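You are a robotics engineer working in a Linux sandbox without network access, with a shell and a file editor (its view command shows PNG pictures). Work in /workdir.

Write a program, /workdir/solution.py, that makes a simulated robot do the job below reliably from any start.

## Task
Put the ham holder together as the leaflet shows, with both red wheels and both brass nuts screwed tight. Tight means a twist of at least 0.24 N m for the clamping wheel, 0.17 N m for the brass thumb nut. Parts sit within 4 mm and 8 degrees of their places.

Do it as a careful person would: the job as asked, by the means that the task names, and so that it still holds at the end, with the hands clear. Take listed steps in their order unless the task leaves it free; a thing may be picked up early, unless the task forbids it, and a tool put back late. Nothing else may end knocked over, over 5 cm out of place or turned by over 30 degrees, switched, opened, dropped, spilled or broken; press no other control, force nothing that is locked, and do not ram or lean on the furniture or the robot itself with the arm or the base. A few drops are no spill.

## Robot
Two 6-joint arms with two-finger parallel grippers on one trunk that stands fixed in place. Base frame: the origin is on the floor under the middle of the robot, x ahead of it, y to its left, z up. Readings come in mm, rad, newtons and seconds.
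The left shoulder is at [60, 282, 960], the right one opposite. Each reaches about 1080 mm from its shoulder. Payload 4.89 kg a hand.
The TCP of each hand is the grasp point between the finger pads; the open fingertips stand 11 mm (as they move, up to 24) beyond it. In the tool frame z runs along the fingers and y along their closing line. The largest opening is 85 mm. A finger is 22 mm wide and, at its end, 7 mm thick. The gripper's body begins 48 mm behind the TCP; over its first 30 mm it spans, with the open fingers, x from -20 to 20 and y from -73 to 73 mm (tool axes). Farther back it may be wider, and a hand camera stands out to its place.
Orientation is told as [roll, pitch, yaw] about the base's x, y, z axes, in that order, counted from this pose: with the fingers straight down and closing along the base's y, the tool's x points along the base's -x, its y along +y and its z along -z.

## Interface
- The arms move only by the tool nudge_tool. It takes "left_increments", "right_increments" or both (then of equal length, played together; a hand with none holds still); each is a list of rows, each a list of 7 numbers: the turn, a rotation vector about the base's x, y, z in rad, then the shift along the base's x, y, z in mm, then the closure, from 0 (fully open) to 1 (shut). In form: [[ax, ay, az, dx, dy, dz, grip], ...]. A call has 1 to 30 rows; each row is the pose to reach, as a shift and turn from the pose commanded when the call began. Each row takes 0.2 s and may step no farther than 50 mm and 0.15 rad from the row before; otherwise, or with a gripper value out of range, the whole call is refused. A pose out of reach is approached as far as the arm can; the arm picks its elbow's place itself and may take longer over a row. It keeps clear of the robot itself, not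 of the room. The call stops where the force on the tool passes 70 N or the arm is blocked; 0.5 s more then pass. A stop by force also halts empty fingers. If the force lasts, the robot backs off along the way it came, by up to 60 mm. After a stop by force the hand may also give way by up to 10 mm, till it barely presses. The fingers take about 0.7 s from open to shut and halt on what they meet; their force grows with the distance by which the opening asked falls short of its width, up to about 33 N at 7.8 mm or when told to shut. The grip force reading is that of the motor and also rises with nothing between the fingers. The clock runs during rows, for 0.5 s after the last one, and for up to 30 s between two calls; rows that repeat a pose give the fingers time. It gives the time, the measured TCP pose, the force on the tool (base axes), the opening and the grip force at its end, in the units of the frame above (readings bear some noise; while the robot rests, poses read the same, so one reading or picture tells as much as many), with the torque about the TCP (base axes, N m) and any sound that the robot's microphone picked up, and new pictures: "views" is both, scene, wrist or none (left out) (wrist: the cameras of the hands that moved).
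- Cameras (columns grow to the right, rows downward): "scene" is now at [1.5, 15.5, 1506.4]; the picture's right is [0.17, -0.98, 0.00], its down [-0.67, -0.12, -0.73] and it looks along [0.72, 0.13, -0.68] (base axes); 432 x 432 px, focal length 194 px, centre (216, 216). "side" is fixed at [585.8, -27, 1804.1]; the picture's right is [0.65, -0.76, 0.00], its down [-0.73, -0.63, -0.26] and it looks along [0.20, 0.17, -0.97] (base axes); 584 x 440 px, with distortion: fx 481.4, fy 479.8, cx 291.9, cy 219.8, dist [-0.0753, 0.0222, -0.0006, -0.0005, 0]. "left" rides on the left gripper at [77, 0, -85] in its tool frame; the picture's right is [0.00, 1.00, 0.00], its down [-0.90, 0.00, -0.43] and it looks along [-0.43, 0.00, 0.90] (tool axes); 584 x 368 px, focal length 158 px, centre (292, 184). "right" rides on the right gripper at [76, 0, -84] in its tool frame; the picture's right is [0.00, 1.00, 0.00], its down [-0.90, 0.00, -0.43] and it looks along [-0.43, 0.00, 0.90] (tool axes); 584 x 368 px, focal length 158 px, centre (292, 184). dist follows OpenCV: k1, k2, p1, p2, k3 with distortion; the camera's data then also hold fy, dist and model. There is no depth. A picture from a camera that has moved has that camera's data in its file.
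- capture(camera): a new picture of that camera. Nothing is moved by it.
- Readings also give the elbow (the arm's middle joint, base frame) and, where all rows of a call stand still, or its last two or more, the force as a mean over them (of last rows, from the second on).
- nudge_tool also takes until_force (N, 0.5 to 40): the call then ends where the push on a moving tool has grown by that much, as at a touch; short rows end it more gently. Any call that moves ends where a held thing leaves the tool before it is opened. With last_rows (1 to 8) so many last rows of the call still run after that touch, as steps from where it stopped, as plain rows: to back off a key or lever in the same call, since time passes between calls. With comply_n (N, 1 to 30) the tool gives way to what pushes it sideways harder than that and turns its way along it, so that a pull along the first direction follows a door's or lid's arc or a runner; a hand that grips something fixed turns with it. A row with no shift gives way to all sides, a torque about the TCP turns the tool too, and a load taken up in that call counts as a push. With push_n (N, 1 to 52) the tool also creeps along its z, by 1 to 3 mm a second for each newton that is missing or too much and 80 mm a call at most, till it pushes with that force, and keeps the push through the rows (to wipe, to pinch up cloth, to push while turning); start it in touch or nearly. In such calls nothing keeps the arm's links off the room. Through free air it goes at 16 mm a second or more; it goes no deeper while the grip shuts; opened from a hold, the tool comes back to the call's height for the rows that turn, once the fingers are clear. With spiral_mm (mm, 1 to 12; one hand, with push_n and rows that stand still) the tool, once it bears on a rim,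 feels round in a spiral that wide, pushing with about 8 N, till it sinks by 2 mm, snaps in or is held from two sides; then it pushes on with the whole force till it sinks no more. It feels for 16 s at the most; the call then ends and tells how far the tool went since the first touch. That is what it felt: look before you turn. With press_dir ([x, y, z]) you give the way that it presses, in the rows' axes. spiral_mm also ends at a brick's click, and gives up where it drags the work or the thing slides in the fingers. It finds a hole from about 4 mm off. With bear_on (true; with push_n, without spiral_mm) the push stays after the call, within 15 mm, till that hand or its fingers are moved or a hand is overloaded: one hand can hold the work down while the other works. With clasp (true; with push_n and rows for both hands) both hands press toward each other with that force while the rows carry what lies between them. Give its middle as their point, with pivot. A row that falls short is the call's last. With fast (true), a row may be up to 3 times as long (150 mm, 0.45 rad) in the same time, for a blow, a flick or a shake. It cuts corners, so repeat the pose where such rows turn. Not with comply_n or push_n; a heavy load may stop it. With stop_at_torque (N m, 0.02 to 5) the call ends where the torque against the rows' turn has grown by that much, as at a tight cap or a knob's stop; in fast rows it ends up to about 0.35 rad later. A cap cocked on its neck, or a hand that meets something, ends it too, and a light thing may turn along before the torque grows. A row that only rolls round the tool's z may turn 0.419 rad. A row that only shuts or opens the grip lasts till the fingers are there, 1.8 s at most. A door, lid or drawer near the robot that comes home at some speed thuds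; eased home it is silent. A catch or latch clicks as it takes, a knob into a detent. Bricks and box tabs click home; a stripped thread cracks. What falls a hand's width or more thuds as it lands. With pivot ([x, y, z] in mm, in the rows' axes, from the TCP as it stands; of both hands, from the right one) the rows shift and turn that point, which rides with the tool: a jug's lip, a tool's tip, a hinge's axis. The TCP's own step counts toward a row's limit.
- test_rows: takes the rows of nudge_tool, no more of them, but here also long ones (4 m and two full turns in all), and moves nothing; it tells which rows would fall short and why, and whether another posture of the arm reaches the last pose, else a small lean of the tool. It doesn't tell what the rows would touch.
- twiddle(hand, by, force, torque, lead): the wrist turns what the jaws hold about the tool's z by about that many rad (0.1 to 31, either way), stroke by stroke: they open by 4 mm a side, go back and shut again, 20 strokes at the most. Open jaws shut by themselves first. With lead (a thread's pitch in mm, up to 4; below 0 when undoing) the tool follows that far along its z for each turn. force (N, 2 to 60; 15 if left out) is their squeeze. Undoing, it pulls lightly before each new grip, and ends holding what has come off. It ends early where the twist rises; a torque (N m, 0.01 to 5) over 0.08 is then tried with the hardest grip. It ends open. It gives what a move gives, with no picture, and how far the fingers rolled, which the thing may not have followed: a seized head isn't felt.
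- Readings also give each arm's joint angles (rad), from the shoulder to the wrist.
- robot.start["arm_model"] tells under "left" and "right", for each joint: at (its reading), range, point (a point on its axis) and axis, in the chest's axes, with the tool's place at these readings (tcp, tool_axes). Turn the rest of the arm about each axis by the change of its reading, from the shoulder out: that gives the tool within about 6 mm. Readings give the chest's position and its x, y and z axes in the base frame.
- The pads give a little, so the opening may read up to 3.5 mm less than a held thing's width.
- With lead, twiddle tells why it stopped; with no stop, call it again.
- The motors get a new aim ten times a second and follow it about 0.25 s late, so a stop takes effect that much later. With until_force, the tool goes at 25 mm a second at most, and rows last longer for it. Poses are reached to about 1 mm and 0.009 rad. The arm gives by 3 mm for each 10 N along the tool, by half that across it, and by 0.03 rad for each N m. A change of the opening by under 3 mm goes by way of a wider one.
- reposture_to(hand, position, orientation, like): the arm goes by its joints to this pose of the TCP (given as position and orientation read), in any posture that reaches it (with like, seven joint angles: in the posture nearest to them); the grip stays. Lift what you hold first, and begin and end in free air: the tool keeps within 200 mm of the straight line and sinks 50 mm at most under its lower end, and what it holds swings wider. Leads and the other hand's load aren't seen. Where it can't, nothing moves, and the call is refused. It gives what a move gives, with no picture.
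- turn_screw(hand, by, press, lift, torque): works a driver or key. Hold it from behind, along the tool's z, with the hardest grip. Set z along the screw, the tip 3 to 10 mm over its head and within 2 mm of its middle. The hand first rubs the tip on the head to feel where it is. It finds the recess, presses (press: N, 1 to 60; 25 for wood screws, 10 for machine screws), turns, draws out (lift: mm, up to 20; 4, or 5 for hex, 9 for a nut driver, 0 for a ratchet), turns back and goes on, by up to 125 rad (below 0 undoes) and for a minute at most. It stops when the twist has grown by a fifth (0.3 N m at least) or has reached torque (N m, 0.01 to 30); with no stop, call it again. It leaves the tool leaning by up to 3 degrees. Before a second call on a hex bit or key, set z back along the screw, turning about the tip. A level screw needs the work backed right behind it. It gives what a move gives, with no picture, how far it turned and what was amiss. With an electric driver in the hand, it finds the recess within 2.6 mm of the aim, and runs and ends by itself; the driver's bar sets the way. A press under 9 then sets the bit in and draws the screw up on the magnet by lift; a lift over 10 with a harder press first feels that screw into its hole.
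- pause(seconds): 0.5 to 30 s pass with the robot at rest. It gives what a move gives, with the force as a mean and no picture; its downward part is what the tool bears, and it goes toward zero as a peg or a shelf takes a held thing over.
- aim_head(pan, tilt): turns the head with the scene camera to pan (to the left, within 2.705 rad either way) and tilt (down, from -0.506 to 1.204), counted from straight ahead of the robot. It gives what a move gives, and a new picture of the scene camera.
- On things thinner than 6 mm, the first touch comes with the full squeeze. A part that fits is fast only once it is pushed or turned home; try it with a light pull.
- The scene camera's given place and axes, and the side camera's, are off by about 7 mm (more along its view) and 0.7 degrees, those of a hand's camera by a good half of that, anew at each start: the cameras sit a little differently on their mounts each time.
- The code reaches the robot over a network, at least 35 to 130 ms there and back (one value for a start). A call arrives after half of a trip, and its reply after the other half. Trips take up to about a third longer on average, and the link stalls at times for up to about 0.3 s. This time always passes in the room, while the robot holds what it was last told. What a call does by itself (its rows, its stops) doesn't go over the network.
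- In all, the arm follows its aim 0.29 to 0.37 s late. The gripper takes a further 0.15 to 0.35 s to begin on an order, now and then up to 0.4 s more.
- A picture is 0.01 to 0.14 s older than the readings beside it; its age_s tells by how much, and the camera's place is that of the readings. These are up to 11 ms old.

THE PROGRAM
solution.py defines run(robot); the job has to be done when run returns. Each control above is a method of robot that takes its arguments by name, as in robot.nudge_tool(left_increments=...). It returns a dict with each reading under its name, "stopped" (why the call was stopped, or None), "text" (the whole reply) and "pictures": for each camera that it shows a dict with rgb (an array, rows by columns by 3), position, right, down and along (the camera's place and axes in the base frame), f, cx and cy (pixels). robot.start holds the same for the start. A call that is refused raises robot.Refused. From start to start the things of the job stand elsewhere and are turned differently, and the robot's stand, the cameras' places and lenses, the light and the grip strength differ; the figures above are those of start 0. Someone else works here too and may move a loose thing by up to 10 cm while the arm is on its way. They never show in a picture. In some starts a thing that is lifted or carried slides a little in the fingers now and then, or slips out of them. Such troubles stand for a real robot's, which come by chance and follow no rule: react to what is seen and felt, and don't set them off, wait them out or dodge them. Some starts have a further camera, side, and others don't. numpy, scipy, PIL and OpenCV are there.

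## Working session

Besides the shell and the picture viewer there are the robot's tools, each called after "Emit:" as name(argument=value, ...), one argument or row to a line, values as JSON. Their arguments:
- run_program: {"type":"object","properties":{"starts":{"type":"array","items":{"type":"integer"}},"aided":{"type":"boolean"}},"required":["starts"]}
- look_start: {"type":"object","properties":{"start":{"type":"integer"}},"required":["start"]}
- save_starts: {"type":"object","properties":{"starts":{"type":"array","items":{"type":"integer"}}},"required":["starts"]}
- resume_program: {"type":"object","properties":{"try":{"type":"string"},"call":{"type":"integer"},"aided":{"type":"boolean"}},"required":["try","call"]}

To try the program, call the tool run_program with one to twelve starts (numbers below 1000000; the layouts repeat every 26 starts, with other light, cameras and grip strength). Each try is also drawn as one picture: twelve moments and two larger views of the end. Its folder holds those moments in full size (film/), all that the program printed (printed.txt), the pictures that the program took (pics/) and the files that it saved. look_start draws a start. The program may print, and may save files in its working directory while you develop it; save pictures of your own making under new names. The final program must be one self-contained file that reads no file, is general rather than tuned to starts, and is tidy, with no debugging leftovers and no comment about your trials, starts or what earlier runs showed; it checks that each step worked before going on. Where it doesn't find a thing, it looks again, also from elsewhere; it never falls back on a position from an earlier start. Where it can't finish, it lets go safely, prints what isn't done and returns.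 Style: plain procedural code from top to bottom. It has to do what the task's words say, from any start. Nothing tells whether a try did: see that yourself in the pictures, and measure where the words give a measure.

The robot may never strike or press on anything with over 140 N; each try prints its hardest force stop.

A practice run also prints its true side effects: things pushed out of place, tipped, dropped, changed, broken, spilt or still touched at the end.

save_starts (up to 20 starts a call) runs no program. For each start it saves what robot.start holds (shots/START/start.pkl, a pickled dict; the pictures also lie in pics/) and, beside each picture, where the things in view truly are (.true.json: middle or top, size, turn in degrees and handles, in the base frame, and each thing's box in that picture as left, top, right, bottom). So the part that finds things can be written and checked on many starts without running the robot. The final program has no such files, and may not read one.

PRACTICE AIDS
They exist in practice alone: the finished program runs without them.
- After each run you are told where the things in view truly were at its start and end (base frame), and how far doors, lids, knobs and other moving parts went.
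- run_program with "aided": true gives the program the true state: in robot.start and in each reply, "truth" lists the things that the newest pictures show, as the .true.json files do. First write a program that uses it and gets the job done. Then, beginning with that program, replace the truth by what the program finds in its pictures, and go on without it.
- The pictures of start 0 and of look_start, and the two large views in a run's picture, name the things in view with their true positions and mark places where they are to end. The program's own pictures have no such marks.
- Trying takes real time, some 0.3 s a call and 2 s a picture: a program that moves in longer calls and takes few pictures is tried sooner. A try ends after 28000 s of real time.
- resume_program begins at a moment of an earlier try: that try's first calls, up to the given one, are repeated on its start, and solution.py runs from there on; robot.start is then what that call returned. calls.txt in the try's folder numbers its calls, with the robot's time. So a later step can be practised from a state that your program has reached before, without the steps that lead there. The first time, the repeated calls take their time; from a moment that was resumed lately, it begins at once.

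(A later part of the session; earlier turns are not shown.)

```bash
cd /workdir && cat src/e_grasps.py src/g_run.py
```

```text
# ---------------------------------------------------------------- ways to hold the parts

def grasp(x, y, z, yaw, width, tilt=0.0, twist=0.0, lean=0.0, slack=9.0, back=45.0, cost=0.0):
    """A grasp with the fingertips at (x, y, z) of a part, closing across yaw.

    tilt turns the hand about its closing line and lean about the line across that. With twist the
    hand comes in askew and the part swings round as the fingers shut. slack is the room left on
    either side of the part and back the distance from which the hand goes in.
    """
    hold = flat(x, y, z + 11 * np.sin(abs(tilt)), yaw) @ pose(turn=(lean, tilt, 0)) \
        @ flat(0, 0, tip_reach(width))
    take = flat(x, y, 0, twist) @ flat(-x, -y, 0) @ hold
    opening = FULL_GAP if twist else width + 2 * slack
    return dict(hold=hold, take=take, width=width, opening=opening, twist=twist, back=flat(0, 0, back),
                cost=cost + 12 * abs(tilt) + 60 * abs(twist))


def both_ways(x, y, z, yaw, width, tilts=(0,), **more):
    return [grasp(x, y, z, yaw + turn, width, np.radians(tilt), **more) for turn in (0, np.pi) for tilt in tilts]


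def all_round(z, width, tilts=(0,), **more):
    return [g for yaw in np.arange(12) * np.pi / 12 for g in both_ways(0, 0, z, yaw, width, tilts, **more)]


ACROSS, TILTS = np.pi / 2, (0, -15, 15, -30, 30, 45)
DISH_GRASPS = [grasp(59.8 * np.cos(a), 59.8 * np.sin(a), 8, a + side * ACROSS, 2, lean=side * 0.49, slack=5, back=35)
               for a in np.arange(18) * np.pi / 9 for side in (1, -1)]

# For putting a part in its place:
FITTING_GRASPS = {
    "dish": DISH_GRASPS,
    "cradle": [grasp(0, side * 61, 17, turn * side * ACROSS, 40, back=50, cost=4 - 4 * turn)
               for side in (1, -1) for turn in (1, -1)],
    "wheel": all_round(5, 34, slack=7, back=35),
    "nut": all_round(5, 24.2, slack=7, back=32),
    "dowel": all_round(19, 12, back=32),
    "post": [grasp(-5, 0, 80, np.pi, 40, back=50), grasp(-5, 0, 80, 0, 40, back=50, cost=2)],
    "arm": [grasp(-17, 0, 3, np.pi, 40), grasp(-17, 0, 3, 0, 40, cost=2)],
    "saddle": both_ways(0, 0, 2.5, ACROSS, 28),
    "bar": both_ways(0, 0, 7, ACROSS, 28, back=35),
}

# For moving it to another spot on the table:
SHIFTING_GRASPS = {
    "dish": DISH_GRASPS,
    "cradle": [g for y in (-61, 61) for g in both_ways(0, y, 15, ACROSS, 40, TILTS, back=55)],
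    "wheel": all_round(4, 34, (0, 20, 40), slack=6),
    "nut": all_round(3, 24.2, (0, 20, 40), slack=6),
    "dowel": all_round(19, 12, (0, 20, 40)),
    "post": both_ways(0, 0, 86, 0, 40, TILTS, back=55)
    + [grasp(end * 28, 0, z, (1 - end) * ACROSS, 40, 0.8, twist, back=60, cost=10)
       for end in (1, -1) for z in (8, 24) for twist in np.arange(-7, 8) * 0.11],
    "arm": both_ways(-17, 0, 3, 0, 40, TILTS) + both_ways(15, 0, 3, 0, 40, TILTS, cost=8)
    + [g for y in (-36, 36) for g in both_ways(-50, y, 3, ACROSS, 32, TILTS, back=70, cost=8)],
    "saddle": [g for y in (-45, 0, 45) for g in both_ways(0, y, 2.5, ACROSS, 28, TILTS, cost=abs(y) / 5)],
    "bar": both_ways(0, 0, 5, ACROSS, 28, TILTS)
    + [g for y in (-30, 30) for g in both_ways(0, y, 2, ACROSS, 28, TILTS, cost=8)],
}


# ---------------------------------------------------------------- the leaflet's steps

def step(name, on, place, entry, rests=0.0, pitch=None, torque=None):
    """The part name goes to a place on the part on.

    entry is the height over that place at which it meets its first pin. A threaded part rests
    on its thread at about the height rests, and is then screwed down to torque.
    """
    return dict(name=name, on=on, place=flat(*place), entry=entry, rests=rests, pitch=pitch, torque=torque)


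WHEEL, NUT = dict(rests=7.5, pitch=1.25, torque=0.24), dict(rests=6.0, pitch=1.0, torque=0.17)
STEPS = [
    step("dish", "board", (BOSS_X, 0, 24), 21),
    step("cradle", "board", (BOSS_X, 0, 27), 18),
    step("wheel 1", "board", (BOSS_X, 0, 31), 14, **WHEEL),
    step("post", "board", (POST_X, 0, 24), 145),
    step("dowel", "post", (-HOLE_X, 0, 94), 16),
    step("arm", "board", (POST_X, 0, 134), 35),
    step("wheel 2", "board", (POST_X + HOLE_X, 0, 154), 15, **WHEEL),
    step("saddle", "arm", (ARM_STUD_X, 0, 20), 44),
    step("bar", "arm", (ARM_STUD_X, 0, 46), 18),
    step("nut 1", "arm", (ARM_STUD_X, -ARM_STUD_Y, 51), 13, **NUT),
    step("nut 2", "arm", (ARM_STUD_X, ARM_STUD_Y, 51), 13, **NUT),
]


def place_of(job):
    return things[job["on"]]["T"] @ job["place"]


# ---------------------------------------------------------------- choosing grasps and places

def grasp_room(hand, H, chosen, cloud):
    """The room for the hand at a grasp and on its way in; below 0 if it is out of reach."""
    back = H @ chosen["back"]
    if spare_reach(hand, H) < 0 or spare_reach(hand, back) < 0:
        return -1.0
    least = 30.0
    for T, gap in ((H, chosen["opening"]), (H, chosen["width"]), (back, chosen["opening"])):
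        least = min(least, room(hand, T, gap, cloud)) if least > 0 else least
    return least


def usable_grasps(hand, own, T, grasps, cloud):
    """The grasps that a hand can take of a part at T, with their costs, the best first."""
    model = SHAPES[own["kind"]]
    itself, found = moved(T, model["cloud"]), []
    for chosen in grasps:
        H = T @ chosen["take"]
        around = grasp_room(hand, H, chosen, cloud)
        if around > 2.5 and (model["hollow"] or distance_to(H, hand_model(round(chosen["opening"])), itself) > 2):
            found.append((chosen["cost"] + abs(yaw_of(H)) - min(around, 12) - min(spare_reach(hand, H), 20) / 4,
                          chosen))
    return sorted(found, key=lambda f: f[0])


def plan_fitting(own, T, job):
    """The best grasp of a part at T for putting it in its place and its turn there, or None."""
    cloud, goal = obstacles(own), place_of(job)
    turns = np.arange(0, 2 * np.pi - 0.1, max(SHAPES[own["kind"]]["period"], np.pi / 6))
    plans = []
    for cost, chosen in usable_grasps("left", own, T, FITTING_GRASPS[own["kind"]], cloud)[:6]:
        for turn in turns:
            H = goal @ flat(0, 0, 0, turn) @ chosen["hold"]
            spare = spare_reach("left", raised(H, job["entry"] + 8))
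            around = grasp_room("left", H, chosen, cloud) if spare > 0 else -1
            if around > 1:
                plans.append((cost + abs(yaw_of(H)) - min(around, 6) - min(spare, 20) / 4, chosen, turn))
    return min(plans, key=lambda p: p[0])[1:] if plans else None


def free_places(own):
    """Poses on the table with room for a part: cost, lack of reach for the left hand and pose, the best first."""
    space, model = free_space(own), SHAPES[own["kind"]]
    spots = MAP[::6, ::6][space[::6, ::6] > 25]
    lack = np.maximum(0, 15 - spare_upright(spots[:, 0], spots[:, 1], state["table"] + model["height"] + 70))
    places = []
    for turn in np.arange(-6, 6) * np.pi / 6:
        T = flat(0, 0, state["table"], yaw_of(own["T"]) + turn)
        outline = moved(T, model["cloud"][::len(model["cloud"]) // 150 + 1])
        around = at_map(space, spots[:, None] + outline).min(1)
        cost = 0.5 * lack + 0.03 * length((spots - own["T"][:3, 3])[:, :2]) + 2 * abs(turn) \
            - 0.5 * np.minimum(around, 45)
        places += [(cost[k], lack[k], pose(spots[k]) @ T) for k in np.flatnonzero((around > 14) & (lack < 150))]
    return sorted(places, key=lambda p: p[0])


def plan_shift(own, job):
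    """The hand, grasp and place that best bring a part to where it can be taken for fitting."""
    cloud, places = obstacles(own), free_places(own)
    best, suits = (np.inf, None), {}
    for hand in HANDS:
        for cost, chosen in usable_grasps(hand, own, own["T"], SHIFTING_GRASPS[own["kind"]], cloud)[:8]:
            for k, (place_cost, lack, T) in enumerate(places):
                if cost + place_cost >= best[0] or len(suits) > 40:
                    break
                if grasp_room(hand, T @ chosen["hold"], chosen, cloud) > 6:
                    if not lack and k not in suits:
                        suits[k] = plan_fitting(own, T, job) is not None
                    if lack or suits[k]:
                        best = (cost + place_cost, (hand, chosen, T))
    if best[1] is None:
        raise Trouble("neither hand can get at it")
    return best[1]


def plan_put_down(own):
    """The best place on the table for a part that a hand holds."""
    cloud = obstacles()
    for _, _, T in free_places(own):
        if grasp_room(own["hand"], T @ inv(own["in_hand"]), own["grasp"], cloud) > 6:
            return T
    raise Trouble("there is no room to set it down")


# ---------------------------------------------------------------- choosing where the board goes

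STUD_TO_MIDDLE, FOOT_SPREAD = 125.0, 170.0      # from the boss to the centre of friction, and the spread of that
HIGH_POINTS = np.array([(135, 0, 290), (165, 0, 215), (90, -60, 250), (90, 60, 250)])      # of the TCP, on the board


def trailed(slide, shift):
    """Where the board (x and y of its boss, yaw) comes as its boss is drawn by shift: it swings in behind."""
    yaw = slide[..., 2]
    swing = (np.sin(yaw) * shift[..., 0] - np.cos(yaw) * shift[..., 1]) * STUD_TO_MIDDLE
    return slide + np.concatenate([shift, swing[..., None] / (FOOT_SPREAD ** 2 + STUD_TO_MIDDLE ** 2)], -1)


def on_slid_board(slide, points):
    x, y, yaw = np.moveaxis(slide, -1, 0)[..., None]
    u, v = points[:, 0] - BOSS_X, points[:, 1]
    return np.stack([x + u * np.cos(yaw) - v * np.sin(yaw), y + u * np.sin(yaw) + v * np.cos(yaw)], -1)


def slide_of(board):
    return np.array([*moved(board["T"], [BOSS_X, 0, 0])[:2], yaw_of(board["T"])])


def spare_over_board(slide):
    """The least reach that the left arm has to spare for the work on the board's far end."""
    x, y = np.moveaxis(on_slid_board(slide, HIGH_POINTS), -1, 0)
    return spare_upright(x, y, state["table"] + HIGH_POINTS[:, 2]).min(-1)


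def plan_slide():
    """The first leg of the best way of two legs to draw the board into reach; None if it may as well stay."""
    start, space = slide_of(things["board"]), free_space(*assembly())
    sides = np.linspace(-1, 1, 25)
    outline = np.array([(200 * a, 75 * b) for s in sides for a, b in ((s, 1), (s, -1), (1, s), (-1, s))])
    legs = np.array(list(product(np.arange(-120, 31, 15.0), np.arange(-50, 226, 25.0))))
    ways = np.array([(a, b) for a in legs for b in legs if a.any() or not b.any()])
    slide, tightest = np.tile(start, (len(ways), 1)), np.full(len(ways), 99.0)
    at_start = at_map(space, on_slid_board(start, outline))
    for leg in np.repeat([0, 1], 8):
        slide = trailed(slide, ways[:, leg] / 8)
        around = at_map(space, on_slid_board(slide, outline))
        tightest = np.minimum(tightest, (around - np.minimum(at_start - 3, 14)).min(1))
    cost = 0.04 * length(ways).sum(1) - np.minimum(spare_over_board(slide), 12) - 0.25 * np.minimum(around.min(1), 45) \
        - 4 * np.minimum(tightest, 0) + 100 * np.maximum(0, abs(slide[:, 2] - start[2]) - 0.3)
    stay = cost[~ways.any((1, 2))][0]
    return ways[cost.argmin(), 0] if cost.min() < stay - 4 else None


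# ---------------------------------------------------------------- looking round

SEARCH_ORDER = ("board", "dish", "holder", "arm", "post", "saddle", "cradle", "bar", "wheel 1", "wheel 2",
                "nut 1", "nut 2")
# Hand, x, y, yaw, roll and pitch. The slanted views tell the table's height from the cameras'.
LOOKOUTS = (("right", 760, -260, -0.8, -0.3, 0), ("right", 940, -130, 0, 0, -0.4), ("right", 780, -20, 0.9, 0.3, 0),
            ("left", 780, 120, -0.9, -0.3, 0), ("left", 930, 220, 0, 0, -0.4), ("left", 700, 300, 0.3, 0, 0.2),
            ("left", 930, 500, 0, 0, -0.4), ("left", 780, 620, 0.9, 0.3, 0))


def view_from(hand, H):
    """A view from the pose H, or from above it if there is no room."""
    park("right" if hand == "left" else "left")
    H = drawn_in(hand, H)
    while room(hand, H, FULL_GAP, obstacles()) < 25 and H[2, 3] < state["table"] + 330:
        H = drawn_in(hand, raised(H, 15) @ flat(-6, 0, 0))
    travel(hand, H, FULL_GAP)
    felt(hand)
    return look(hand)


def views_all_over():
    return [view_from(hand, pose((x, y, NOMINAL_TABLE + 220), (roll, pitch, 0)) @ flat(0, 0, 0, yaw))
            for hand, x, y, yaw, roll, pitch in LOOKOUTS]


def views_over(point):
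    """Two views from above a point of the table, by the nearer hand."""
    return [view_from("left" if point[1] > 0 else "right",
                      pose((point[0], point[1] + 45 * side, state["table"] + 190), (0, -0.2, 0))
                      @ flat(0, 0, 0, 0.6 * side)) for side in (1, -1)]


def survey():
    """Look over the whole table, find all parts and calibrate the hand cameras on them."""
    views = views_all_over()
    map_the_table(views)
    for name in SEARCH_ORDER:
        own = thing(name.split()[0], np.eye(4))
        own["T"] = candidates(own, views, flat(0, 0, state["table"]), 1)[0][1]
        things[name] = own
    calibrate(views, (8, 6, 4, 2.5, 1.5))
    for name in SEARCH_ORDER:
        quality = locate(things[name], views, [flat(0, 0, state["table"])])
        things[name]["astray"] = quality < FOUND
        trace(name, quality, things[name]["T"][:2, 3])
    map_the_table(views)
    map_the_leaflet(views)
    things["dowel"] = thing("dowel", raised(things["holder"]["T"], DOWEL_IN_HOLDER))
    for yaw in (2.2, 0, -2.2):
        H = flat(*things["holder"]["T"][:2, 3], state["table"] + 105, yaw) @ pose((40, 0, 0), (0, -0.2, 0))
        if room("left", H, FULL_GAP, obstacles()) > 25:
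            views.append(view_from("left", H))
    calibrate(views, (4, 2.5, 1.5, 1.5))
    things["dowel"]["T"] = raised(things["holder"]["T"], DOWEL_IN_HOLDER)
    things["board"]["fitted"] = True
    trace("calibrated", state["table"], state["correction"]["left"][:3, 3], np.degrees(turn_of(state["correction"]["left"])))


def find_again(own):
    """Look for a thing round where it was, then all over the table."""
    for views in (lambda: views_over(own["T"][:3, 3]), views_all_over):
        own["astray"] = True
        review(views())
        if not own["astray"]:
            return
    raise Trouble(f"the {own['kind']} is nowhere to be seen")


# ---------------------------------------------------------------- the job

def bring_within_reach(own, job):
    """Move a part on the table till the left hand can take it for fitting; returns that grasp and its turn."""
    for _ in range(4):
        plan = plan_fitting(own, own["T"], job)
        if plan:
            park("right")
            return plan
        hand, chosen, T = plan_shift(own, job)
        trace(" shift", hand, own["T"][:2, 3], T[:2, 3], np.degrees([tilt_of(chosen["take"]), chosen["twist"]]))
        park("right" if hand == "left" else "left")
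        take(hand, own, chosen)
        put_down(own, T)
    raise Trouble("it cannot be brought within reach")


def inspect_rod():
    rod = things["board"]["T"] @ flat(POST_X, 0, ROD_TOP)
    park("right")
    travel("left", drawn_in("left", rod @ flat(-5, 0, 45, np.pi)))
    felt("left")
    refit_assembly(look("left"), rod)


def fit_part(job):
    """Fetch a part, put it in its place and see that it is there."""
    own = things[job["name"]]
    chosen, turn = bring_within_reach(own, job)
    take("left", own, chosen)
    seat(own, job, turn)
    view = screw_down(own, job) if job["pitch"] else let_go(own)
    goal = own["T"] = place_of(job) @ flat(0, 0, 0, turn)
    refit_assembly(view, goal)
    goal = own["T"] = place_of(job) @ flat(0, 0, 0, turn)
    quality = fit([own], [view], freedom_of(own), spans=(4, 2.5, 1.5, 1.5))
    trace("  placed", quality, (own["T"] - goal)[:3, 3], np.degrees(yaw_of(own["T"] @ inv(goal))))
    if quality < 0.4 or length((own["T"] - goal)[:3, 3]) > 3.5 or abs(yaw_of(own["T"] @ inv(goal))) > 0.12:
        raise Trouble("it is not in its place")
    own["fitted"] = True


def free_the_hands(job):
    """Set down what a hand still holds, open the fingers and lift them clear."""
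    for hand in HANDS:
        own = load_of(hand)
        if own:
            if length((own["T"] - place_of(job))[:2, 3]) < 15 and height_of(own, job) < job["entry"] + 8:
                move(hand, raised(hand_pose(hand), job["entry"] + 10 - height_of(own, job)), step=3, until_force=15)
            put_down(own, plan_put_down(own))
        elif reading(hand, "position")[2] < state["table"] + 260:
            if state["grip"][hand] == 1:
                set_opening(hand, reading(hand, "finger_gap") + 12)
            move(hand, drawn_in(hand, hand_pose(hand) @ flat(0, 0, 40)), step=8, until_force=10)


def do_step(job):
    """Work at a step of the leaflet till it is done; after a trouble, free the hands and look again."""
    own, troubled = things[job["name"]], False
    for _ in range(8):
        trace(job["name"])
        try:
            if troubled:
                free_the_hands(job)
                own["astray"] = True
            for other in things.values():
                if other["astray"]:
                    find_again(other)
            if job["name"] == "wheel 1":
                slide_board()
            if job["name"] == "post":
                inspect_rod()
            return fit_part(job)
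        except Trouble as trouble:
            print(f"{job['name']}: {trouble}")
            trace(f"TROUBLE {job['name']}: {trouble}")
            troubled = True
    raise Trouble(f"the {job['name']} could not be fitted")


def begin(robot):
    state.update(robot=robot, readings=dict(robot.start), grip={hand: 0.0 for hand in HANDS}, blue={},
                 table=NOMINAL_TABLE, correction={hand: np.eye(4) for hand in HANDS}, leaflet=np.zeros((0, 3)))
    state["mount"] = {hand: inv(hand_pose(hand)) @ camera_pose(robot.start["pictures"][hand]) for hand in HANDS}
    things.clear()
```

```bash
cd /workdir && cat src/f_steps.py; cat xc.py show.py; ls runs | tail -20
```

```text
# ---------------------------------------------------------------- taking and putting down

IN_FINGERS = (3, 0.3, 3, 0.003, 0.1, 0.005)      # freedom of a held part, in the hand's frame
STEADY = (1, 0.3, 1e-3, 1e-5, 1e-5, 0.002)       # the same, if it has neither sunk nor swung


def confirm(own, view):
    """Fit a loose part to a close view, and make sure that it is about where it was."""
    before = own["T"]
    quality = fit([own], [view], freedom_of(own))
    trace("  seen", quality, (own["T"] - before)[:3, 3], colour_share(own, [view]))
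    if quality < 0.5 or length((own["T"] - before)[:3, 3]) > 8:
        own["T"] = before
        raise Trouble("it is not where it was")
    if own["kind"] == "post":
        seen = own["T"]
        own["T"] = seen @ flat(0, 0, 0, np.pi)
        other = fit([own], [view], spans=(1.5,))
        trace("  flipped", other)
        if other > quality + 0.03:
            raise Trouble("its holes lie the other way round")
        own["T"] = seen
    review([view])


def take(hand, own, chosen):
    """Grasp a part where a last look shows it to be."""
    travel(hand, own["T"] @ chosen["take"] @ chosen["back"], chosen["opening"])
    confirm(own, look(hand))
    goal = own["T"] @ chosen["take"]
    if room(hand, goal, chosen["opening"], obstacles(own)) < 0.5:
        raise Trouble("something is in the way of the fingers")
    home_in(hand, goal @ chosen["back"], 1.2)
    if move(hand, goal, step=8, until_force=5):
        raise Trouble("the fingers met something")
    home_in(hand, goal, 0.7)
    gap = set_opening(hand, 0)
    here = hand_pose(hand)
    trace("  gap", gap, reading(hand, "grip_force"), reading(hand, "ft_force"))
    if not -3.5 < gap - chosen["width"] < 3:
        raise Trouble("the fingers did not get it")
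    slide = (inv(here) @ goal)[0, 3] * (not chosen["twist"])
    T = here @ flat(slide, 0, 0) @ inv(chosen["hold"])
    own["T"] = before = flat(T[0, 3], T[1, 3], own["T"][2, 3], yaw_of(T))
    quality = fit([own], [look(hand)], freedom_of(own), spans=(6, 4, 2.5, 1.5) if chosen["twist"] else (3, 2, 1.5))
    trace("  in fingers", quality, (own["T"] - before)[:3, 3], np.degrees(yaw_of(own["T"] @ inv(before))))
    if quality < 0.45:
        raise Trouble("it does not sit in the fingers as it should")
    own.update(hand=hand, in_hand=inv(here) @ own["T"], gap=gap, grasp=chosen, quality=quality)


def check_hold(own, view):
    """Find how a part sits in the fingers now; returns how far any of it has moved in them."""
    before, here = own["T"], hand_pose(own["hand"])
    corners = SHAPES[own["kind"]]["corners"]
    steady_quality = fit([own], [view], STEADY, flat(*here[:3, 3], yaw_of(here)), spans=(2.5, 1.5))
    steady, own["T"] = own["T"], before
    quality = fit([own], [view], IN_FINGERS, here, spans=(4, 2.5, 1.5, 1.5))
    if max(quality, steady_quality) < 0.8 * own["quality"]:
        fits = [(quality + 0.05, own["T"])]
        for x, z, swing in product((-5, 0, 5), (0, -6), (-0.2, 0, 0.2)):
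            own["T"] = here @ pose((x, 0, z), (0, swing, 0)) @ inv(here) @ before
            fits.append((fit([own], [view], IN_FINGERS, here, spans=(6, 4, 2.5, 1.5)), own["T"]))
        quality, own["T"] = max(fits, key=lambda f: f[0])
    apart = length(moved(own["T"], corners) - moved(steady, corners)).max()
    trace("  hold", steady_quality, (inv(here) @ steady @ inv(before) @ here)[:2, 3], "free", quality, apart, (inv(here) @ own["T"] @ inv(before) @ here)[:3, 3], np.degrees(turn_of(inv(here) @ own["T"] @ inv(before) @ here))[1], reading(own["hand"], "finger_gap"))
    if apart < 2.2 or quality < steady_quality:
        own["T"] = steady
    own["in_hand"] = inv(here) @ own["T"]
    if max(quality, steady_quality) < 0.35:
        raise Trouble("it cannot be made out in the fingers")
    return length(moved(own["T"], corners) - moved(before, corners)).max()


def holding_at(own, T):
    """The pose of the hand that has the part it holds at T."""
    return T @ inv(own["in_hand"])


def let_go(own):
    """Open the fingers and draw them back; returns a view from there."""
    hand, own["hand"] = own["hand"], None
    set_opening(hand, own["grasp"]["opening"])
    move(hand, drawn_in(hand, hand_pose(hand) @ own["grasp"]["back"]), step=15)
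    return look(hand)


def put_down(own, T):
    """Set a held part on the table."""
    hand = own["hand"]
    travel(hand, holding_at(own, raised(T, 14)))
    view = look(hand)
    check_hold(own, view)
    review([view])
    if distance_to(T, SHAPES[own["kind"]], obstacles()) < 3:
        raise Trouble("its spot on the table is taken")
    move(hand, holding_at(own, raised(T, 5)), step=5, until_force=4)
    move(hand, holding_at(own, raised(T, -3)), step=1.5, until_force=3)
    trace("  down", (own["T"] - T)[:3, 3])
    own["T"] = flat(*own["T"][:2, 3], T[2, 3], yaw_of(own["T"]))
    confirm(own, let_go(own))


# ---------------------------------------------------------------- seating a part on its pins

def refit_assembly(view, about):
    """Bring the assembly into line with a view, above all near the pose about."""
    T0 = things["board"]["T"]  # dev
    quality = fit(assembly(), [view], (0.5, 0.5, 1e-3, 1e-5, 1e-5, 0.003), pose(about[:3, 3]), (3, 2, 1.5), focus=60)
    trace("  assembly", quality, (things["board"]["T"] @ inv(T0) @ about - about)[:3, 3], np.degrees(yaw_of(things["board"]["T"] @ inv(T0))))
    if quality < 0.5:
        things["board"]["astray"] = True
        raise Trouble("the board is not where it was")


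def height_of(own, job):
    return own["T"][2, 3] - place_of(job)[2, 3]


def swung(own, offset, swing):
    """The pose of the hand that has its part shifted by offset and swung about its main pin."""
    axis = moved(own["T"], [HOLE_X * (own["kind"] in ("post", "arm")), 0, 0])
    return flat(*(axis + offset), swing) @ pose(-axis) @ hand_pose("left")


def work_loose(own, attempt):
    """Free a caught edge: by turns, ease the part up and a little aside, or circle it under a light press."""
    radius, swing = 0.8 + 0.05 * attempt, 0.01 + 0.003 * attempt
    if attempt % 2:
        a = 1.2 * attempt
        aside = swung(own, (radius * np.cos(a), radius * np.sin(a), 3), swing * np.sin(attempt * np.pi / 2))
        move("left", raised(hand_pose("left"), 3), aside, step=5)
    else:
        follow("left", [swung(own, (radius * np.cos(a), radius * np.sin(a), -1.5), swing * np.sin(2 * a))
                        for a in np.arange(1, 13) * np.pi / 6] + [swung(own, (0, 0, -1.5), 0)])


def slide_down(own, job, free):
    """Lower a part along its pins till it bears, giving way to their push."""
    caught = 0
    while caught < 10:
        above, push = height_of(own, job) - job["rests"], felt("left") - free
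        trace("  push", above, push)
        give = pose((*np.clip(0.12 * push[:2], -1, 1), 0)) @ hand_pose("left")
        if above > 7:
            if not move("left", raised(give, -min(above - 4.5, 50)), step=3, until_force=7 + caught / 2):
                continue
        else:
            stopped = move("left", raised(give, -above - 4), step=1.2, until_force=5 + caught / 2)
            trace("  bears", bool(stopped), (own["T"] - place_of(job))[:3, 3])
            if height_of(own, job) - job["rests"] < 1.2 + 0.1 * caught:
                return
        caught += 1
        work_loose(own, caught)
        if caught % 3 == 0:
            check_hold(own, look("left"))
    raise Trouble("it sticks on its pin")


def seat(own, job, turn):
    """Put a held part over its pins and lower it till it bears."""
    def aim(height):
        return holding_at(own, place_of(job) @ flat(0, 0, height, turn))

    travel("left", aim(job["entry"] + 10))
    for _ in range(3):
        free, view = felt("left"), look("left")
        check_hold(own, view)
        refit_assembly(view, raised(place_of(job), job["entry"]))
        if job["on"] != "board":
            fit([things[job["on"]]], [view], PLAY, spans=(2.5, 1.5))
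        if min(spare_reach("left", aim(h)) for h in (0, job["entry"] + 3)) < -3 or tilt_of(own["in_hand"] @ own["grasp"]["hold"]) > 0.15:
            raise Trouble("it has shifted too far in the fingers")
        home_in("left", aim(job["entry"] + 2.5))
        trace("  hover", (own["T"] - place_of(job))[:3, 3], np.degrees(turn_of(own["T"] @ inv(place_of(job) @ flat(0, 0, 0, turn)))))
        drop = height_of(own, job) - job["entry"] + 4
        if move("left", raised(hand_pose("left"), -drop), step=1, until_force=3) \
                and height_of(own, job) > job["entry"] - 2.5:
            trace("  blocked", (own["T"] - place_of(job))[:3, 3])
            command("nudge_tool", left_increments=[[0.0] * 6 + [1.0]] * 2, push_n=8, spiral_mm=4, press_dir=[0, 0, -1])
        shift = check_hold(own, look("left"))
        trace("  entered", (own["T"] - place_of(job))[:3, 3], shift)
        if height_of(own, job) < job["entry"] - 2 and shift < 3:
            return slide_down(own, job, free)
        move("left", raised(hand_pose("left"), job["entry"] + 8 - height_of(own, job)), step=4)
    raise Trouble("it does not go over its pin")


# ---------------------------------------------------------------- screwing

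ROLL_LIMIT, ROLL_STEP = 2.85, 0.41


def wrist_roll():
    return reading("left", "joint angles")[-1]


def roll(by, sink=0.0, rate=ROLL_STEP, **options):
    """Set the fingers, then turn the left hand about its axis; by is counted anticlockwise from above."""
    n, axis, grip = int(abs(by) / rate) + 1, hand_pose("left")[:3, 2], state["grip"]["left"]
    rows = [[*(axis * by * k / n).tolist(), 0.0, 0.0, float(-sink * k / n), grip] for k in range(n + 1)]
    return command("nudge_tool", left_increments=rows, **options)["stopped"]


def twist_home(job):
    """Turn on in small steps from where a stroke met resistance; returns the twist once it is ample, else None.

    The pads slip over the knurl's ridges and pass on their full torque only as they meet a flat, so a
    weak grip is asked for less with each ridge. The thread is so stiff that the least turn back undoes it.
    """
    slipped = 0
    while wrist_roll() > -ROLL_LIMIT - 0.15:
        roll(-0.03)
        wanted = job["torque"] * max(1.2, 1.7 - 0.012 * slipped)
        twists = [reading("left", "torque")[2]]
        while len(twists) < 3 and np.mean(twists) > 0.9 * wanted:
            twists.append(felt("left")[5])
        trace("  twist", np.array(twists), wanted, wrist_roll(), reading("left", "finger_gap"))
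        if np.mean(twists) > wanted:
            return np.mean(twists)
        slipped += twists[0] > 0.5 * job["torque"]
    return None


def screw_down(own, job):
    """Turn a wheel or nut down its thread, stroke by stroke, till it is tight; returns a view from above it."""
    chosen, lead = own["grasp"], job["pitch"] / (2 * np.pi)
    own.update(hand=None, to_turn=own.get("to_turn", job["rests"] / lead))
    for _ in range(14):
        state["grip"]["left"] = 1 - chosen["opening"] / FULL_GAP
        roll(ROLL_LIMIT - wrist_roll())
        here = hand_pose("left")
        error = moved(place_of(job), [0, 0, max(0, own["to_turn"] * lead) + chosen["hold"][2, 3]]) - here[:3, 3]
        lean = turn_of(flat(0, 0, 0, yaw_of(here)) @ inv(here))
        command("nudge_tool", left_increments=[[*lean.tolist(), *error.tolist(), state["grip"]["left"]]])
        state["grip"]["left"], before = 1.0, wrist_roll()
        last = own["to_turn"] < 2.5
        by = 2.8 if last else min(ROLL_LIMIT + before, own["to_turn"] - 1)
        stopped = roll(-by, min(by, max(0, own["to_turn"])) * lead, 0.1 if last else ROLL_STEP, stop_at_torque=0.14)
        trace("  stroke", own["to_turn"] - before + wrist_roll(), bool(stopped), error, reading("left", "ft_force"), reading("left", "torque"), reading("left", "finger_gap"))
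        if abs(reading("left", "finger_gap") - chosen["width"]) > 3.5:
            raise Trouble("it has gone from its thread")
        own["to_turn"] -= before - wrist_roll()
        own["twist"] = twist_home(job) if stopped else None
        if own["twist"]:
            break
    else:
        raise Trouble("it does not come tight")
    set_opening("left", chosen["opening"])
    move("left", drawn_in("left", hand_pose("left") @ chosen["back"]), step=15)
    roll(-wrist_roll())
    return look("left")


# ---------------------------------------------------------------- sliding the board

def carry_along(before):
    """Move what is fitted to the board as the board has moved from the pose before."""
    board = things["board"]
    for own in assembly():
        if own is not board:
            own["T"] = board["T"] @ inv(before) @ own["T"]


def slide_board():
    """Draw the board by the stud on its boss to where the left hand reaches all of it."""
    board, hold = things["board"], grasp(BOSS_X, 0, 33.5, ACROSS, 8, slack=8, back=35)
    holding = False
    for _ in range(10):
        leg = plan_slide()
        if leg is None:
            break
        if not holding:
            travel("left", board["T"] @ hold["hold"] @ hold["back"], hold["opening"])
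            refit_assembly(look("left"), board["T"] @ flat(BOSS_X, 0, STUD_TOP))
            if move("left", board["T"] @ hold["hold"], step=8, until_force=5):
                raise Trouble("the fingers met something")
            home_in("left", board["T"] @ hold["hold"], 1.2)
            holding = 4 < set_opening("left", 0) < 11
            if not holding:
                raise Trouble("the fingers did not get the board's stud")
        leg = leg * min(1, 90 / length(leg))
        before, slide = board["T"], slide_of(board)
        for _ in range(8):
            slide = trailed(slide, leg / 8)
        T = flat(*slide[:2], before[2, 3], slide[2]) @ flat(-BOSS_X, 0, 0)
        stopped = move("left", T @ hold["hold"], step=12)
        board["T"] = pose((hand_pose("left") - T @ hold["hold"])[:3, 3] * (1, 1, 0)) @ T
        carry_along(before)
        before, view = board["T"], look("left")
        quality = fit([board], [view], (2, 2, 1e-3, 1e-5, 1e-5, 0.1), before @ flat(BOSS_X, 0, 0), (10, 8, 6, 4, 2.5, 1.5))
        carry_along(before)
        trace("  slid", leg, stopped, quality, slide_of(board)[:2] - slide[:2], np.degrees(slide_of(board)[2] - slide[2]), reading("left", "ft_force"), reading("left", "finger_gap"), spare_over_board(slide_of(board)))
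        if stopped or quality < 0.5:
            board["astray"] = True
            raise Trouble("the board did not follow")
        review([view])
    if holding:
        set_opening("left", hold["opening"])
        move("left", hand_pose("left") @ hold["back"], step=15)
        refit_assembly(look("left"), board["T"] @ flat(BOSS_X, 0, STUD_TOP))
"""show.py run idx... : overlay of the state *after* fit (things at next capture not known) """
exec(open('dev.py').read())
def load_views(run):
    D,m=pickle.load(open(glob.glob(f'/workdir/runs/{int(run):03d}_*/views.pkl')[0],'rb'));state['mount']=m
    return D
def view_of(d,setup=True):
    if setup:
        things.clear();things.update(pickle.loads(d['things']));state['correction'],state['table']=pickle.loads(d['cal'])
    p=dict(d['pic'],rgb=cv2.imdecode(np.frombuffer(d['png'],np.uint8),-1))
    return make_view(d['cam'],p,d['gap'])
if __name__=='__main__':
    D=load_views(sys.argv[1]);ns=[int(a) for a in sys.argv[2:] if a.isdigit()];print([d['n'] for d in D])
    full='full' in sys.argv;ims=[]
    for d in D:
        if d['n'] in ns:
            v=view_of(d);k=2 if full else 3
            im=overlay(v,k) if 'raw' not in sys.argv else cv2.resize(v['rgb'].astype(np.uint8)[...,::-1],None,fx=k,fy=k,interpolation=cv2.INTER_CUBIC)
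            im=np.ascontiguousarray(im if full else im[100*k:310*k,192*k:392*k]);cv2.putText(im,str(d['n']),(5,25),0,.9,(255,255,255),2);ims.append(im)
    c=(2 if len(ims)>2 else 1) if full else 3
    while len(ims)%c and len(ims)>c: ims.append(ims[0]*0)
    im=np.vstack([np.hstack(ims[i:i+c]) for i in range(0,len(ims),c)])
    if im.shape[1]>1900: im=cv2.resize(im,None,fx=.75,fy=.75,interpolation=cv2.INTER_AREA)
    cv2.imwrite('v/a.png',im)
018_start0
019_start0
020_start0
021_start0
022_start0
023_start0
024_start0
025_start0
026_start0
027_start0
028_start0
029_start0
030_start1
030_start2
030_start3
030_start4
030_start5
030_start6
030_start7
030_start9
```

```bash
cd /workdir && for s in 3 4 5; do echo "=== $s"; cat runs/030_start$s/printed.txt | head -30; grep -n -A75 "\] cradle" runs/030_start$s/trace.txt | cut -c1-220 | head -70; done
```

```text
=== 3
cradle: it has shifted too far in the fingers
cradle: it has slipped out of the fingers
cradle: the cradle is nowhere to be seen
cradle: the cradle is nowhere to be seen
cradle: the cradle is nowhere to be seen
cradle: the cradle is nowhere to be seen
cradle: it is not where it was
cradle: it is not where it was
FAILED Trouble('the cradle could not be fitted')
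7:[26 t=37 r=89] cradle 0.91 [712.63 517.88]
8-[26 t=37 r=93] bar 0.89 [678.6  117.46]
9-[26 t=37 r=94] wheel 1 0.92 [680.51 401.76]
10-[26 t=37 r=95] wheel 2 0.9 [747.91 299.  ]
11-[26 t=37 r=95] nut 1 0.89 [655.  235.1]
12-[26 t=37 r=96] nut 2 0.88 [708.8  239.19]
13-[35 t=73 r=130] calibrated 738.87 [ 7.84 -4.17  0.27] [-0.02  0.13  0.31]
14-[35 t=73 r=130] CHECKPOINT 0 35
15-[35 t=73 r=130] dish
16-[37 t=84 r=138]   seen 0.78 [-0.18 -1.3   0.  ] 0.92
17-[39 t=88 r=141]   gap 3.3 22.1 [ 0.3 -0.7  1.2]
18-[40 t=88 r=142]   in fingers 0.85 [0.51 1.29 0.  ] 0.0
19-[43 t=93 r=148]   hold 0.53 [-0.54  0.52] free 0.79 5.64 [ 1.12 -0.3  -4.18] 0.32 3.3
20-[43 t=93 r=148]   assembly 0.81 [-0.3  -0.46 -0.  ] 0.0
21-[44 t=95 r=149]   hover [-0.34 -0.55 23.7 ] [ 0.08  0.3  -0.05]
22-[46 t=97 r=153]   hold 0.79 [ 0.07 -0.15] free 0.8 0.63 [-0.02 -0.33  0.33] 0.01 3.3
23-[46 t=97 r=153]   entered [-0.83 -1.7  16.95] 0.19
24-[47 t=98 r=153]   push 16.95 [-0.5  -0.4  -1.3   0.03  0.   -0.03]
25-[49 t=101 r=156]   push 4.24 [ 1.3   0.5  -0.7  -0.04 -0.04  0.04]
26-[50 t=103 r=158]   bears False [-0.08 -2.09 -1.94]
27-[53 t=107 r=161]   assembly 0.86 [-0.21  0.2  -0.  ] 0.0
28-[53 t=107 r=161]   placed 0.84 [-0.07 -0.72  0.  ] 0.0
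29-[53 t=107 r=161] CHECKPOINT 1 53
30:[53 t=107 r=161] cradle
31-[55 t=110 r=164]   seen 0.96 [-0.03 -0.5  -0.  ] 0.94
32-[58 t=117 r=168]   gap 40.0 25.8 [ 0.1 -0.2  0.3]
33-[59 t=117 r=169]   in fingers 0.86 [ 0.01  0.34 -0.  ] 0.44
34-[62 t=122 r=176]   hold 0.32 [ 0.3  -0.57] free 0.76 39.63 [-6.66 -0.09  0.84] -16.93 40.0
35-[62 t=122 r=176]   assembly 0.88 [-0.1  0.2  0. ] 0.08
36-[62 t=122 r=176] TROUBLE cradle: it has shifted too far in the fingers
37:[62 t=122 r=176] cradle
38-[65 t=128 r=186]   hold 0.42 [-0.39 -0.64] free 0.89 22.43 [-2.56 -0.05  0.15] -9.25 40.0
39-[67 t=131 r=188]   down [-2.59 -0.91  1.21]
40-[70 t=135 r=191]   seen 0.89 [-0.51  0.03  0.  ] 0.94
41-[76 t=144 r=197]   search cradle 0.92 [804.9  479.12 738.87] [805.99 479.1  738.87]
42-[78 t=147 r=200]   seen 0.89 [-0.82  0.01  0.  ] 0.95
43-[82 t=154 r=204]   gap 40.1 25.5 [0.7 0.7 0.2]
44-[83 t=154 r=204]   in fingers 0.91 [-0.03  0.49  0.  ] 0.19
45-     >> nudge_tool {} | stopped in row 10 (left hand): the held thing left the tool; the commanded pose is now the measured one
46-[84 t=157 r=207] TROUBLE cradle: it has slipped out of the fingers
47:[84 t=157 r=207] cradle
48-[92 t=169 r=216]   search cradle 0.52 [848.33 355.83 738.87] [847.99 438.86 738.87]
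49-[118 t=208 r=245]   search cradle 0.4 [848.33 355.83 738.87] [845.29 437.69 738.87]
50-[118 t=208 r=245] TROUBLE cradle: the cradle is nowhere to be seen
51:[118 t=208 r=245] cradle
52-[125 t=220 r=253]   search cradle 0.51 [848.33 355.83 738.87] [849.42 439.1  738.87]
53-[151 t=260 r=280]   search cradle 0.4 [848.33 355.83 738.87] [845.18 438.14 738.87]
54-[151 t=260 r=280] TROUBLE cradle: the cradle is nowhere to be seen
55:[151 t=260 r=280] cradle
56-[158 t=271 r=289]   search cradle 0.5 [848.33 355.83 738.87] [849.35 438.95 738.87]
57-[184 t=311 r=318]   search cradle 0.4 [848.33 355.83 738.87] [845.12 437.91 738.87]
58-[184 t=311 r=318] TROUBLE cradle: the cradle is nowhere to be seen
59:[184 t=311 r=318] cradle
60-[191 t=323 r=327]   search cradle 0.64 [848.33 355.83 738.87] [850.68 430.27 738.87]
61-[217 t=362 r=351]   search cradle 0.4 [848.33 355.83 738.87] [844.81 439.94 738.87]
62-[217 t=362 r=351] TROUBLE cradle: the cradle is nowhere to be seen
63:[217 t=362 r=351] cradle
64-[224 t=374 r=360]   search cradle 0.66 [848.33 355.83 738.87] [850.82 430.56 738.87]
65-[226 t=381 r=364]   seen 0.42 [ 0.79 -2.09 -0.  ] 0.76
66-[226 t=381 r=364] TROUBLE cradle: it is not where it was
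67:[226 t=381 r=364] cradle
68-[233 t=393 r=374]   search cradle 0.65 [850.82 430.56 738.87] [850.86 425.68 738.87]
69-[235 t=400 r=378]   seen 0.47 [-3.73  1.41  0.  ] 0.93
70-[235 t=400 r=378] TROUBLE cradle: it is not where it was
71-Traceback (most recent call last):
72-  File "solution.py", line 1649, in run
73-    do_step(job);checkpoint(str(k+1))
74-    ~~~~~~~^^^^^
75-  File "solution.py", line 1584, in do_step
76-    raise Trouble(f"the {job['name']} could not be fitted")
=== 4
dish: it has slipped out of the fingers
cradle: it has shifted too far in the fingers
cradle: it does not go over its pin
cradle: it cannot be made out in the fingers
cradle: it is not where it was
cradle: it has shifted too far in the fingers
cradle: it does not sit in the fingers as it should
cradle: it does not go over its pin
cradle: it cannot be made out in the fingers
FAILED Trouble('the cradle could not be fitted')
7:[26 t=36 r=88] cradle 0.67 [733.78 481.32]
8-[26 t=36 r=92] bar 0.8 [704.32 109.44]
9-[26 t=36 r=93] wheel 1 0.9 [751.72 314.39]
10-[26 t=36 r=94] wheel 2 0.86 [696.27 393.73]
11-[26 t=36 r=95] nut 1 0.79 [768.94 239.46]
12-[26 t=36 r=96] nut 2 0.79 [669.75 234.79]
13-[35 t=72 r=129] calibrated 739.79 [-0.75  0.31  1.53] [ 0.23 -0.06 -0.12]
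14-[35 t=72 r=129] CHECKPOINT 0 35
15-[35 t=72 r=129] dish
16-[37 t=82 r=139]   seen 0.75 [-0.18 -0.84  0.  ] 0.93
17-[39 t=87 r=142]   gap 3.6 29.7 [ 0.3 -0.8  0.7]
18-[40 t=87 r=143]   in fingers 0.8 [0.49 1.8  0.  ] 0.0
19-     >> nudge_tool {} | stopped in row 8 (left hand): the held thing left the tool; the commanded pose is now the measured one
20-[41 t=89 r=145] TROUBLE dish: it has slipped out of the fingers
21-[41 t=89 r=145] dish
22-[49 t=101 r=155]   search dish 0.9 [928.31 473.71 739.79] [939.09 565.66 739.79]
23-[51 t=107 r=162]   seen 0.73 [ 0.   -0.72  0.  ] 0.93
24-[55 t=114 r=166]   gap 3.2 29.8 [ 0.9 -0.8  0.5]
25-[56 t=114 r=167]   in fingers 0.82 [-0.71  0.95  0.  ] 0.0
26-[59 t=119 r=172]   hold 0.57 [-0.23  0.13] free 0.76 4.87 [ 0.78 -0.58 -3.86] 0.44 3.2
27-[59 t=119 r=172]   assembly 0.76 [-0.07 -0.07 -0.  ] 0.02
28-[63 t=123 r=176]   hover [ 0.22  0.06 23.05] [ 0.04 -0.    0.24]
29-[65 t=125 r=179]   hold 0.67 [-0.13  0.07] free 0.75 1.55 [-0.44 -0.35 -0.58] -0.57 3.2
30-[65 t=125 r=179]   entered [-0.74 -0.33 16.05] 0.16
31-[66 t=126 r=180]   push 16.05 [ 0.9   0.7  -0.5   0.06 -0.05 -0.06]
32-[68 t=129 r=183]   push 5.2 [ 0.6   0.3   0.8  -0.03 -0.05 -0.02]
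33-[69 t=131 r=185]   bears False [ 0.22  0.25 -2.78]
34-[72 t=135 r=189]   assembly 0.78 [-0.19  0.27 -0.  ] 0.02
35-[72 t=135 r=189]   placed 0.83 [ 0.75 -0.44  0.  ] 0.0
36-[72 t=135 r=189] CHECKPOINT 1 72
37:[72 t=135 r=189] cradle
38-[74 t=138 r=191]   seen 0.7 [-0.14  0.2  -0.  ] 0.9
39-[78 t=145 r=195]   gap 40.0 32.9 [-0.4  0.2  0.2]
40-[79 t=145 r=196]   in fingers 0.46 [ 0.25  0.22 -0.  ] 0.3
41-[82 t=150 r=200]   hold 0.39 [-0.28  0.11] free 0.85 12.42 [ 2.06 -0.13 -2.98] 3.83 40.0
42-[82 t=150 r=200]   assembly 0.87 [-0.32  0.37  0.  ] 0.04
43-[87 t=155 r=205]   hover [ 0.64  0.34 20.98] [-0.04 -0.01  0.14]
44-[89 t=157 r=208]   hold 0.24 [-0.81  0.39] free 0.39 4.93 [ 0.14  0.27 -4.48] -1.23 40.0
45-[89 t=157 r=208]   entered [ 0.6   1.34 12.06] 4.78
46-[92 t=160 r=212]   hold 0.32 [-1.08  0.12] free 0.43 4.9 [ 1.32  0.14 -3.17] -2.2 40.0
47-[92 t=160 r=212]   assembly 0.85 [-0.53  0.05 -0.  ] 0.05
48-[94 t=162 r=214]   hover [-0.2   0.01 21.17] [-0.19 -0.28 -0.31]
49-[96 t=165 r=218]   hold 0.53 [-0.8  -0.53] free 0.76 6.99 [ 1.37 -0.31  5.94] 4.14 40.0
50-[96 t=165 r=218]   entered [-2.2  -0.87 14.7 ] 6.82
51-[99 t=168 r=222]   hold 0.13 [-0.3   0.18] free 0.77 29.36 [ 2.15 -0.05  4.79] 13.91 40.0
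52-[99 t=168 r=222]   assembly 0.85 [-0.25  0.08 -0.  ] 0.06
53-[99 t=168 r=222] TROUBLE cradle: it has shifted too far in the fingers
54:[99 t=168 r=222] cradle
55-[102 t=174 r=231]   hold 0.05 [ 0.47 -0.21] free 0.69 19.08 [ 3.29 -0.62  2.59] 8.94 40.0
56-[104 t=178 r=233]   down [ 1.05 -0.96  0.52]
57-[107 t=181 r=236]   seen 0.71 [ 0.81  0.46 -0.  ] 0.65
58-[113 t=190 r=243]   search cradle 0.84 [899.86 515.51 739.79] [901.22 515.37 739.79]
59-[115 t=193 r=245]   seen 0.65 [-0.13  0.2  -0.  ] 0.89
60-[118 t=200 r=249]   gap 40.2 33.1 [0.9 0.5 0.3]
61-[119 t=200 r=250]   in fingers 0.48 [-0.11 -0.36 -0.  ] -0.25
62-[122 t=204 r=255]   hold 0.89 [0.46 0.01] free 0.94 3.46 [ 2.57  0.04 -2.72] -0.02 40.2
63-[122 t=204 r=255]   assembly 0.83 [ 0.09  0.72 -0.  ] 0.05
64-[125 t=207 r=257]   hover [-0.36  0.18 21.14] [ 0.11 -0.14  0.03]
65-[127 t=209 r=260]   hold 0.41 [-0.59  0.02] free 0.6 8.37 [ 5.12 -0.15 -3.09] 1.2 40.2
66-[127 t=209 r=260]   entered [4.37 0.25 8.34] 7.96
67-[130 t=213 r=263]   hold 0.22 [ 2.07 -0.02] free 0.53 11.41 [ 5.32  0.07 -3.95] 2.8 40.2
68-[130 t=213 r=263]   assembly 0.78 [-0.07  0.1  -0.  ] -0.0
69-[132 t=215 r=265]   hover [ 0.07  0.17 20.82] [0.39 0.02 0.17]
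70-[134 t=217 r=268]   hold 0.62 [0.1  0.08] free 0.72 10.1 [-5.65  0.07  6.58] 3.33 40.2
71-[134 t=217 r=268]   entered [-7.91  0.38 16.7 ] 10.01
72-[137 t=220 r=271]   hold 0.3 [ 0.6  -0.01] free 0.44 7.79 [ 5.4  -0.09 -5.  ] -2.18 40.2
73-[137 t=220 r=271]   assembly 0.74 [ 0.21 -0.32  0.  ] -0.03
74-[139 t=222 r=273]   hover [-0.03 -0.44 20.04] [ 0.24 -0.15 -0.04]
75-[141 t=224 r=276]   hold 0.68 [-0.03  0.09] free 0.78 9.03 [-5.27  0.07  6.  ] 2.72 40.2
76-[141 t=224 r=276]   entered [-7.66 -0.18 16.77] 9.07
=== 5
dish: the fingers did not get it
dish: the fingers did not get it
cradle: it has shifted too far in the fingers
cradle: it has shifted too far in the fingers
cradle: it has shifted too far in the fingers
ALL DONE [np.float64(0.51), np.float64(0.37), np.float64(0.21), np.float64(0.26)]
7:[26 t=34 r=87] cradle 0.87 [709.31 486.4 ]
8-[26 t=34 r=92] bar 0.88 [712.31 129.22]
9-[26 t=34 r=93] wheel 1 0.85 [675.54 395.18]
10-[26 t=34 r=93] wheel 2 0.88 [759.42 394.14]
11-[26 t=34 r=94] nut 1 0.71 [761.21 288.84]
12-[26 t=34 r=95] nut 2 0.84 [675.35 243.4 ]
13-[35 t=70 r=130] calibrated 739.99 [-0.83 -2.66 -0.16] [-0.17 -0.09  0.12]
14-[35 t=70 r=130] CHECKPOINT 0 35
15-[35 t=70 r=130] dish
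16-[37 t=79 r=138]   seen 0.77 [0.26 0.44 0.  ] 0.93
17-[40 t=84 r=142]   gap 5.5 30.9 [ 0.1 -1.5  0. ]
18-[40 t=84 r=142] TROUBLE dish: the fingers did not get it
19-[40 t=84 r=142] dish
20-[48 t=96 r=151]   search dish 0.89 [905.62 514.75 739.99] [904.88 515.25 739.99]
21-[50 t=100 r=157]   seen 0.77 [ 0.45 -0.09  0.  ] 0.93
22-[53 t=105 r=161]   gap 5.2 31.3 [0.4 0.  1.2]
23-[53 t=105 r=161] TROUBLE dish: the fingers did not get it
24-[53 t=105 r=161] dish
25-[61 t=116 r=169]   search dish 0.9 [905.33 515.16 739.99] [904.61 515.97 739.99]
26-[63 t=120 r=175]   seen 0.8 [ 0.22 -0.09  0.  ] 0.93
27-[65 t=124 r=177]   gap 4.8 31.0 [ 0.3 -0.8  0.6]
28-[66 t=124 r=178]   in fingers 0.86 [-1.14  0.24  0.  ] -0.0
29-[69 t=128 r=182]   hold 0.64 [-0.53  0.59] free 0.84 4.56 [ 0.07 -0.4  -3.29] -0.2 4.8
30-[69 t=128 r=183]   assembly 0.84 [0.21 0.3  0.  ] -0.03
31-[71 t=130 r=186]   hover [ 0.07 -0.22 23.58] [-0.02 -0.14 -0.02]
32-[73 t=132 r=189]   hold 0.86 [-0.12  0.19] free 0.89 0.52 [-0.26 -0.07  0.07] -0.1 4.8
33-[73 t=132 r=189]   entered [-0.12 -0.17 17.48] 0.25
34-[74 t=134 r=189]   push 17.48 [ 0.7   0.   -0.7  -0.01  0.    0.07]
35-[76 t=136 r=191]   push 4.28 [ 0.4  -0.2  -0.5   0.01  0.04  0.04]
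36-[77 t=138 r=193]   bears False [ 0.76 -0.59 -2.33]
37-[80 t=141 r=195]   assembly 0.9 [-0.12 -0.04 -0.  ] 0.0
38-[80 t=141 r=195]   placed 0.85 [-0.05  0.9   0.  ] -0.0
39-[80 t=141 r=195] CHECKPOINT 1 80
40:[80 t=141 r=195] cradle
41-[82 t=144 r=198]   seen 0.84 [-0.32  0.78 -0.  ] 0.94
42-[84 t=150 r=201]   gap 40.0 32.6 [-0.3 -1.   0.5]
43-[85 t=150 r=202]   in fingers 0.76 [-0.49  0.1  -0.  ] -0.21
44-[88 t=154 r=207]   hold 0.47 [-0.48  0.05] free 0.91 15.0 [-2.48 -0.41  0.74] -6.47 40.0
45-[88 t=154 r=207]   assembly 0.91 [ 0.04 -0.16 -0.  ] 0.04
46-[88 t=154 r=207] TROUBLE cradle: it has shifted too far in the fingers
47:[88 t=154 r=207] cradle
48-[91 t=159 r=214]   hold 0.36 [-1.61 -0.18] free 0.83 22.46 [-3.56  0.17  1.05] -9.61 40.0
49-[93 t=162 r=216]   down [-2.78 -0.32  2.26]
50-[96 t=165 r=219]   seen 0.89 [-0.6   0.15 -0.  ] 0.94
51-[102 t=173 r=225]   search cradle 0.82 [858.62 479.83 739.99] [858.71 479.92 739.99]
52-[104 t=176 r=227]   seen 0.82 [-0.87 -0.06 -0.  ] 0.95
53-[107 t=182 r=231]   gap 40.0 32.9 [-0.5 -0.3  0.4]
54-[108 t=182 r=231]   in fingers 0.77 [ 0.56 -0.1  -0.  ] -0.28
55-[111 t=186 r=235]   hold 0.69 [0.54 0.07] free 0.88 5.68 [-0.45  0.06  0.2 ] -2.4 40.0
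56-[111 t=186 r=235]   assembly 0.91 [ 0.21  0.55 -0.  ] -0.0
57-[113 t=188 r=237]   hover [-0.24 -0.47 20.91] [-0.05 -0.12 -0.15]
58-[115 t=190 r=239]   hold 0.5 [-1.92  0.43] free 0.8 21.17 [-4.46 -0.32  0.95] -9.24 40.0
59-[115 t=190 r=239]   entered [ 2.22 -0.67  6.4 ] 21.35
60-[118 t=193 r=242]   hold 0.38 [-2.31 -0.85] free 0.8 21.69 [-1.6   0.18 -0.54] -8.51 40.0
61-[118 t=193 r=243]   assembly 0.9 [-0.16 -0.16 -0.  ] -0.03
62-[118 t=193 r=243] TROUBLE cradle: it has shifted too far in the fingers
63:[118 t=193 r=243] cradle
64-[121 t=198 r=249]   hold 0.4 [-3.04 -0.5 ] free 0.82 21.79 [-3.78  0.13  0.22] -9.29 40.0
65-[123 t=201 r=251]   down [-2.61 -0.32  0.13]
66-[126 t=204 r=254]   seen 0.87 [ 0.54 -0.52 -0.  ] 0.92
67-[132 t=213 r=261]   search cradle 0.85 [787.94 497.15 739.99] [787.9  497.36 739.99]
68-[134 t=216 r=263]   seen 0.82 [-0.64  0.06 -0.  ] 0.94
69-[136 t=221 r=266]   gap 40.2 33.3 [-0.1  0.8 -0.8]
70-[137 t=221 r=266]   in fingers 0.8 [ 0.22  0.1  -0.  ] -0.38
71-[140 t=225 r=271]   hold 0.69 [-0.22 -0.08] free 0.9 5.19 [-0.65 -0.11 -0.03] -2.15 40.2
72-[140 t=225 r=271]   assembly 0.91 [-0.04  0.19 -0.  ] -0.03
73-[141 t=226 r=272]   hover [-0.04 -0.08 20.77] [-0.39  0.18  0.22]
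74-[143 t=228 r=274]   hold 0.63 [ 0.34 -0.12] free 0.83 6.27 [-1.21 -0.09  0.37] -2.68 40.2
75-[143 t=228 r=274]   entered [-0.16 -0.67 11.8 ] 6.16
76-[146 t=231 r=277]   hold 0.42 [-1.14  0.53] free 0.85 17.26 [-3.11  0.05  0.91] -7.57 40.2
```

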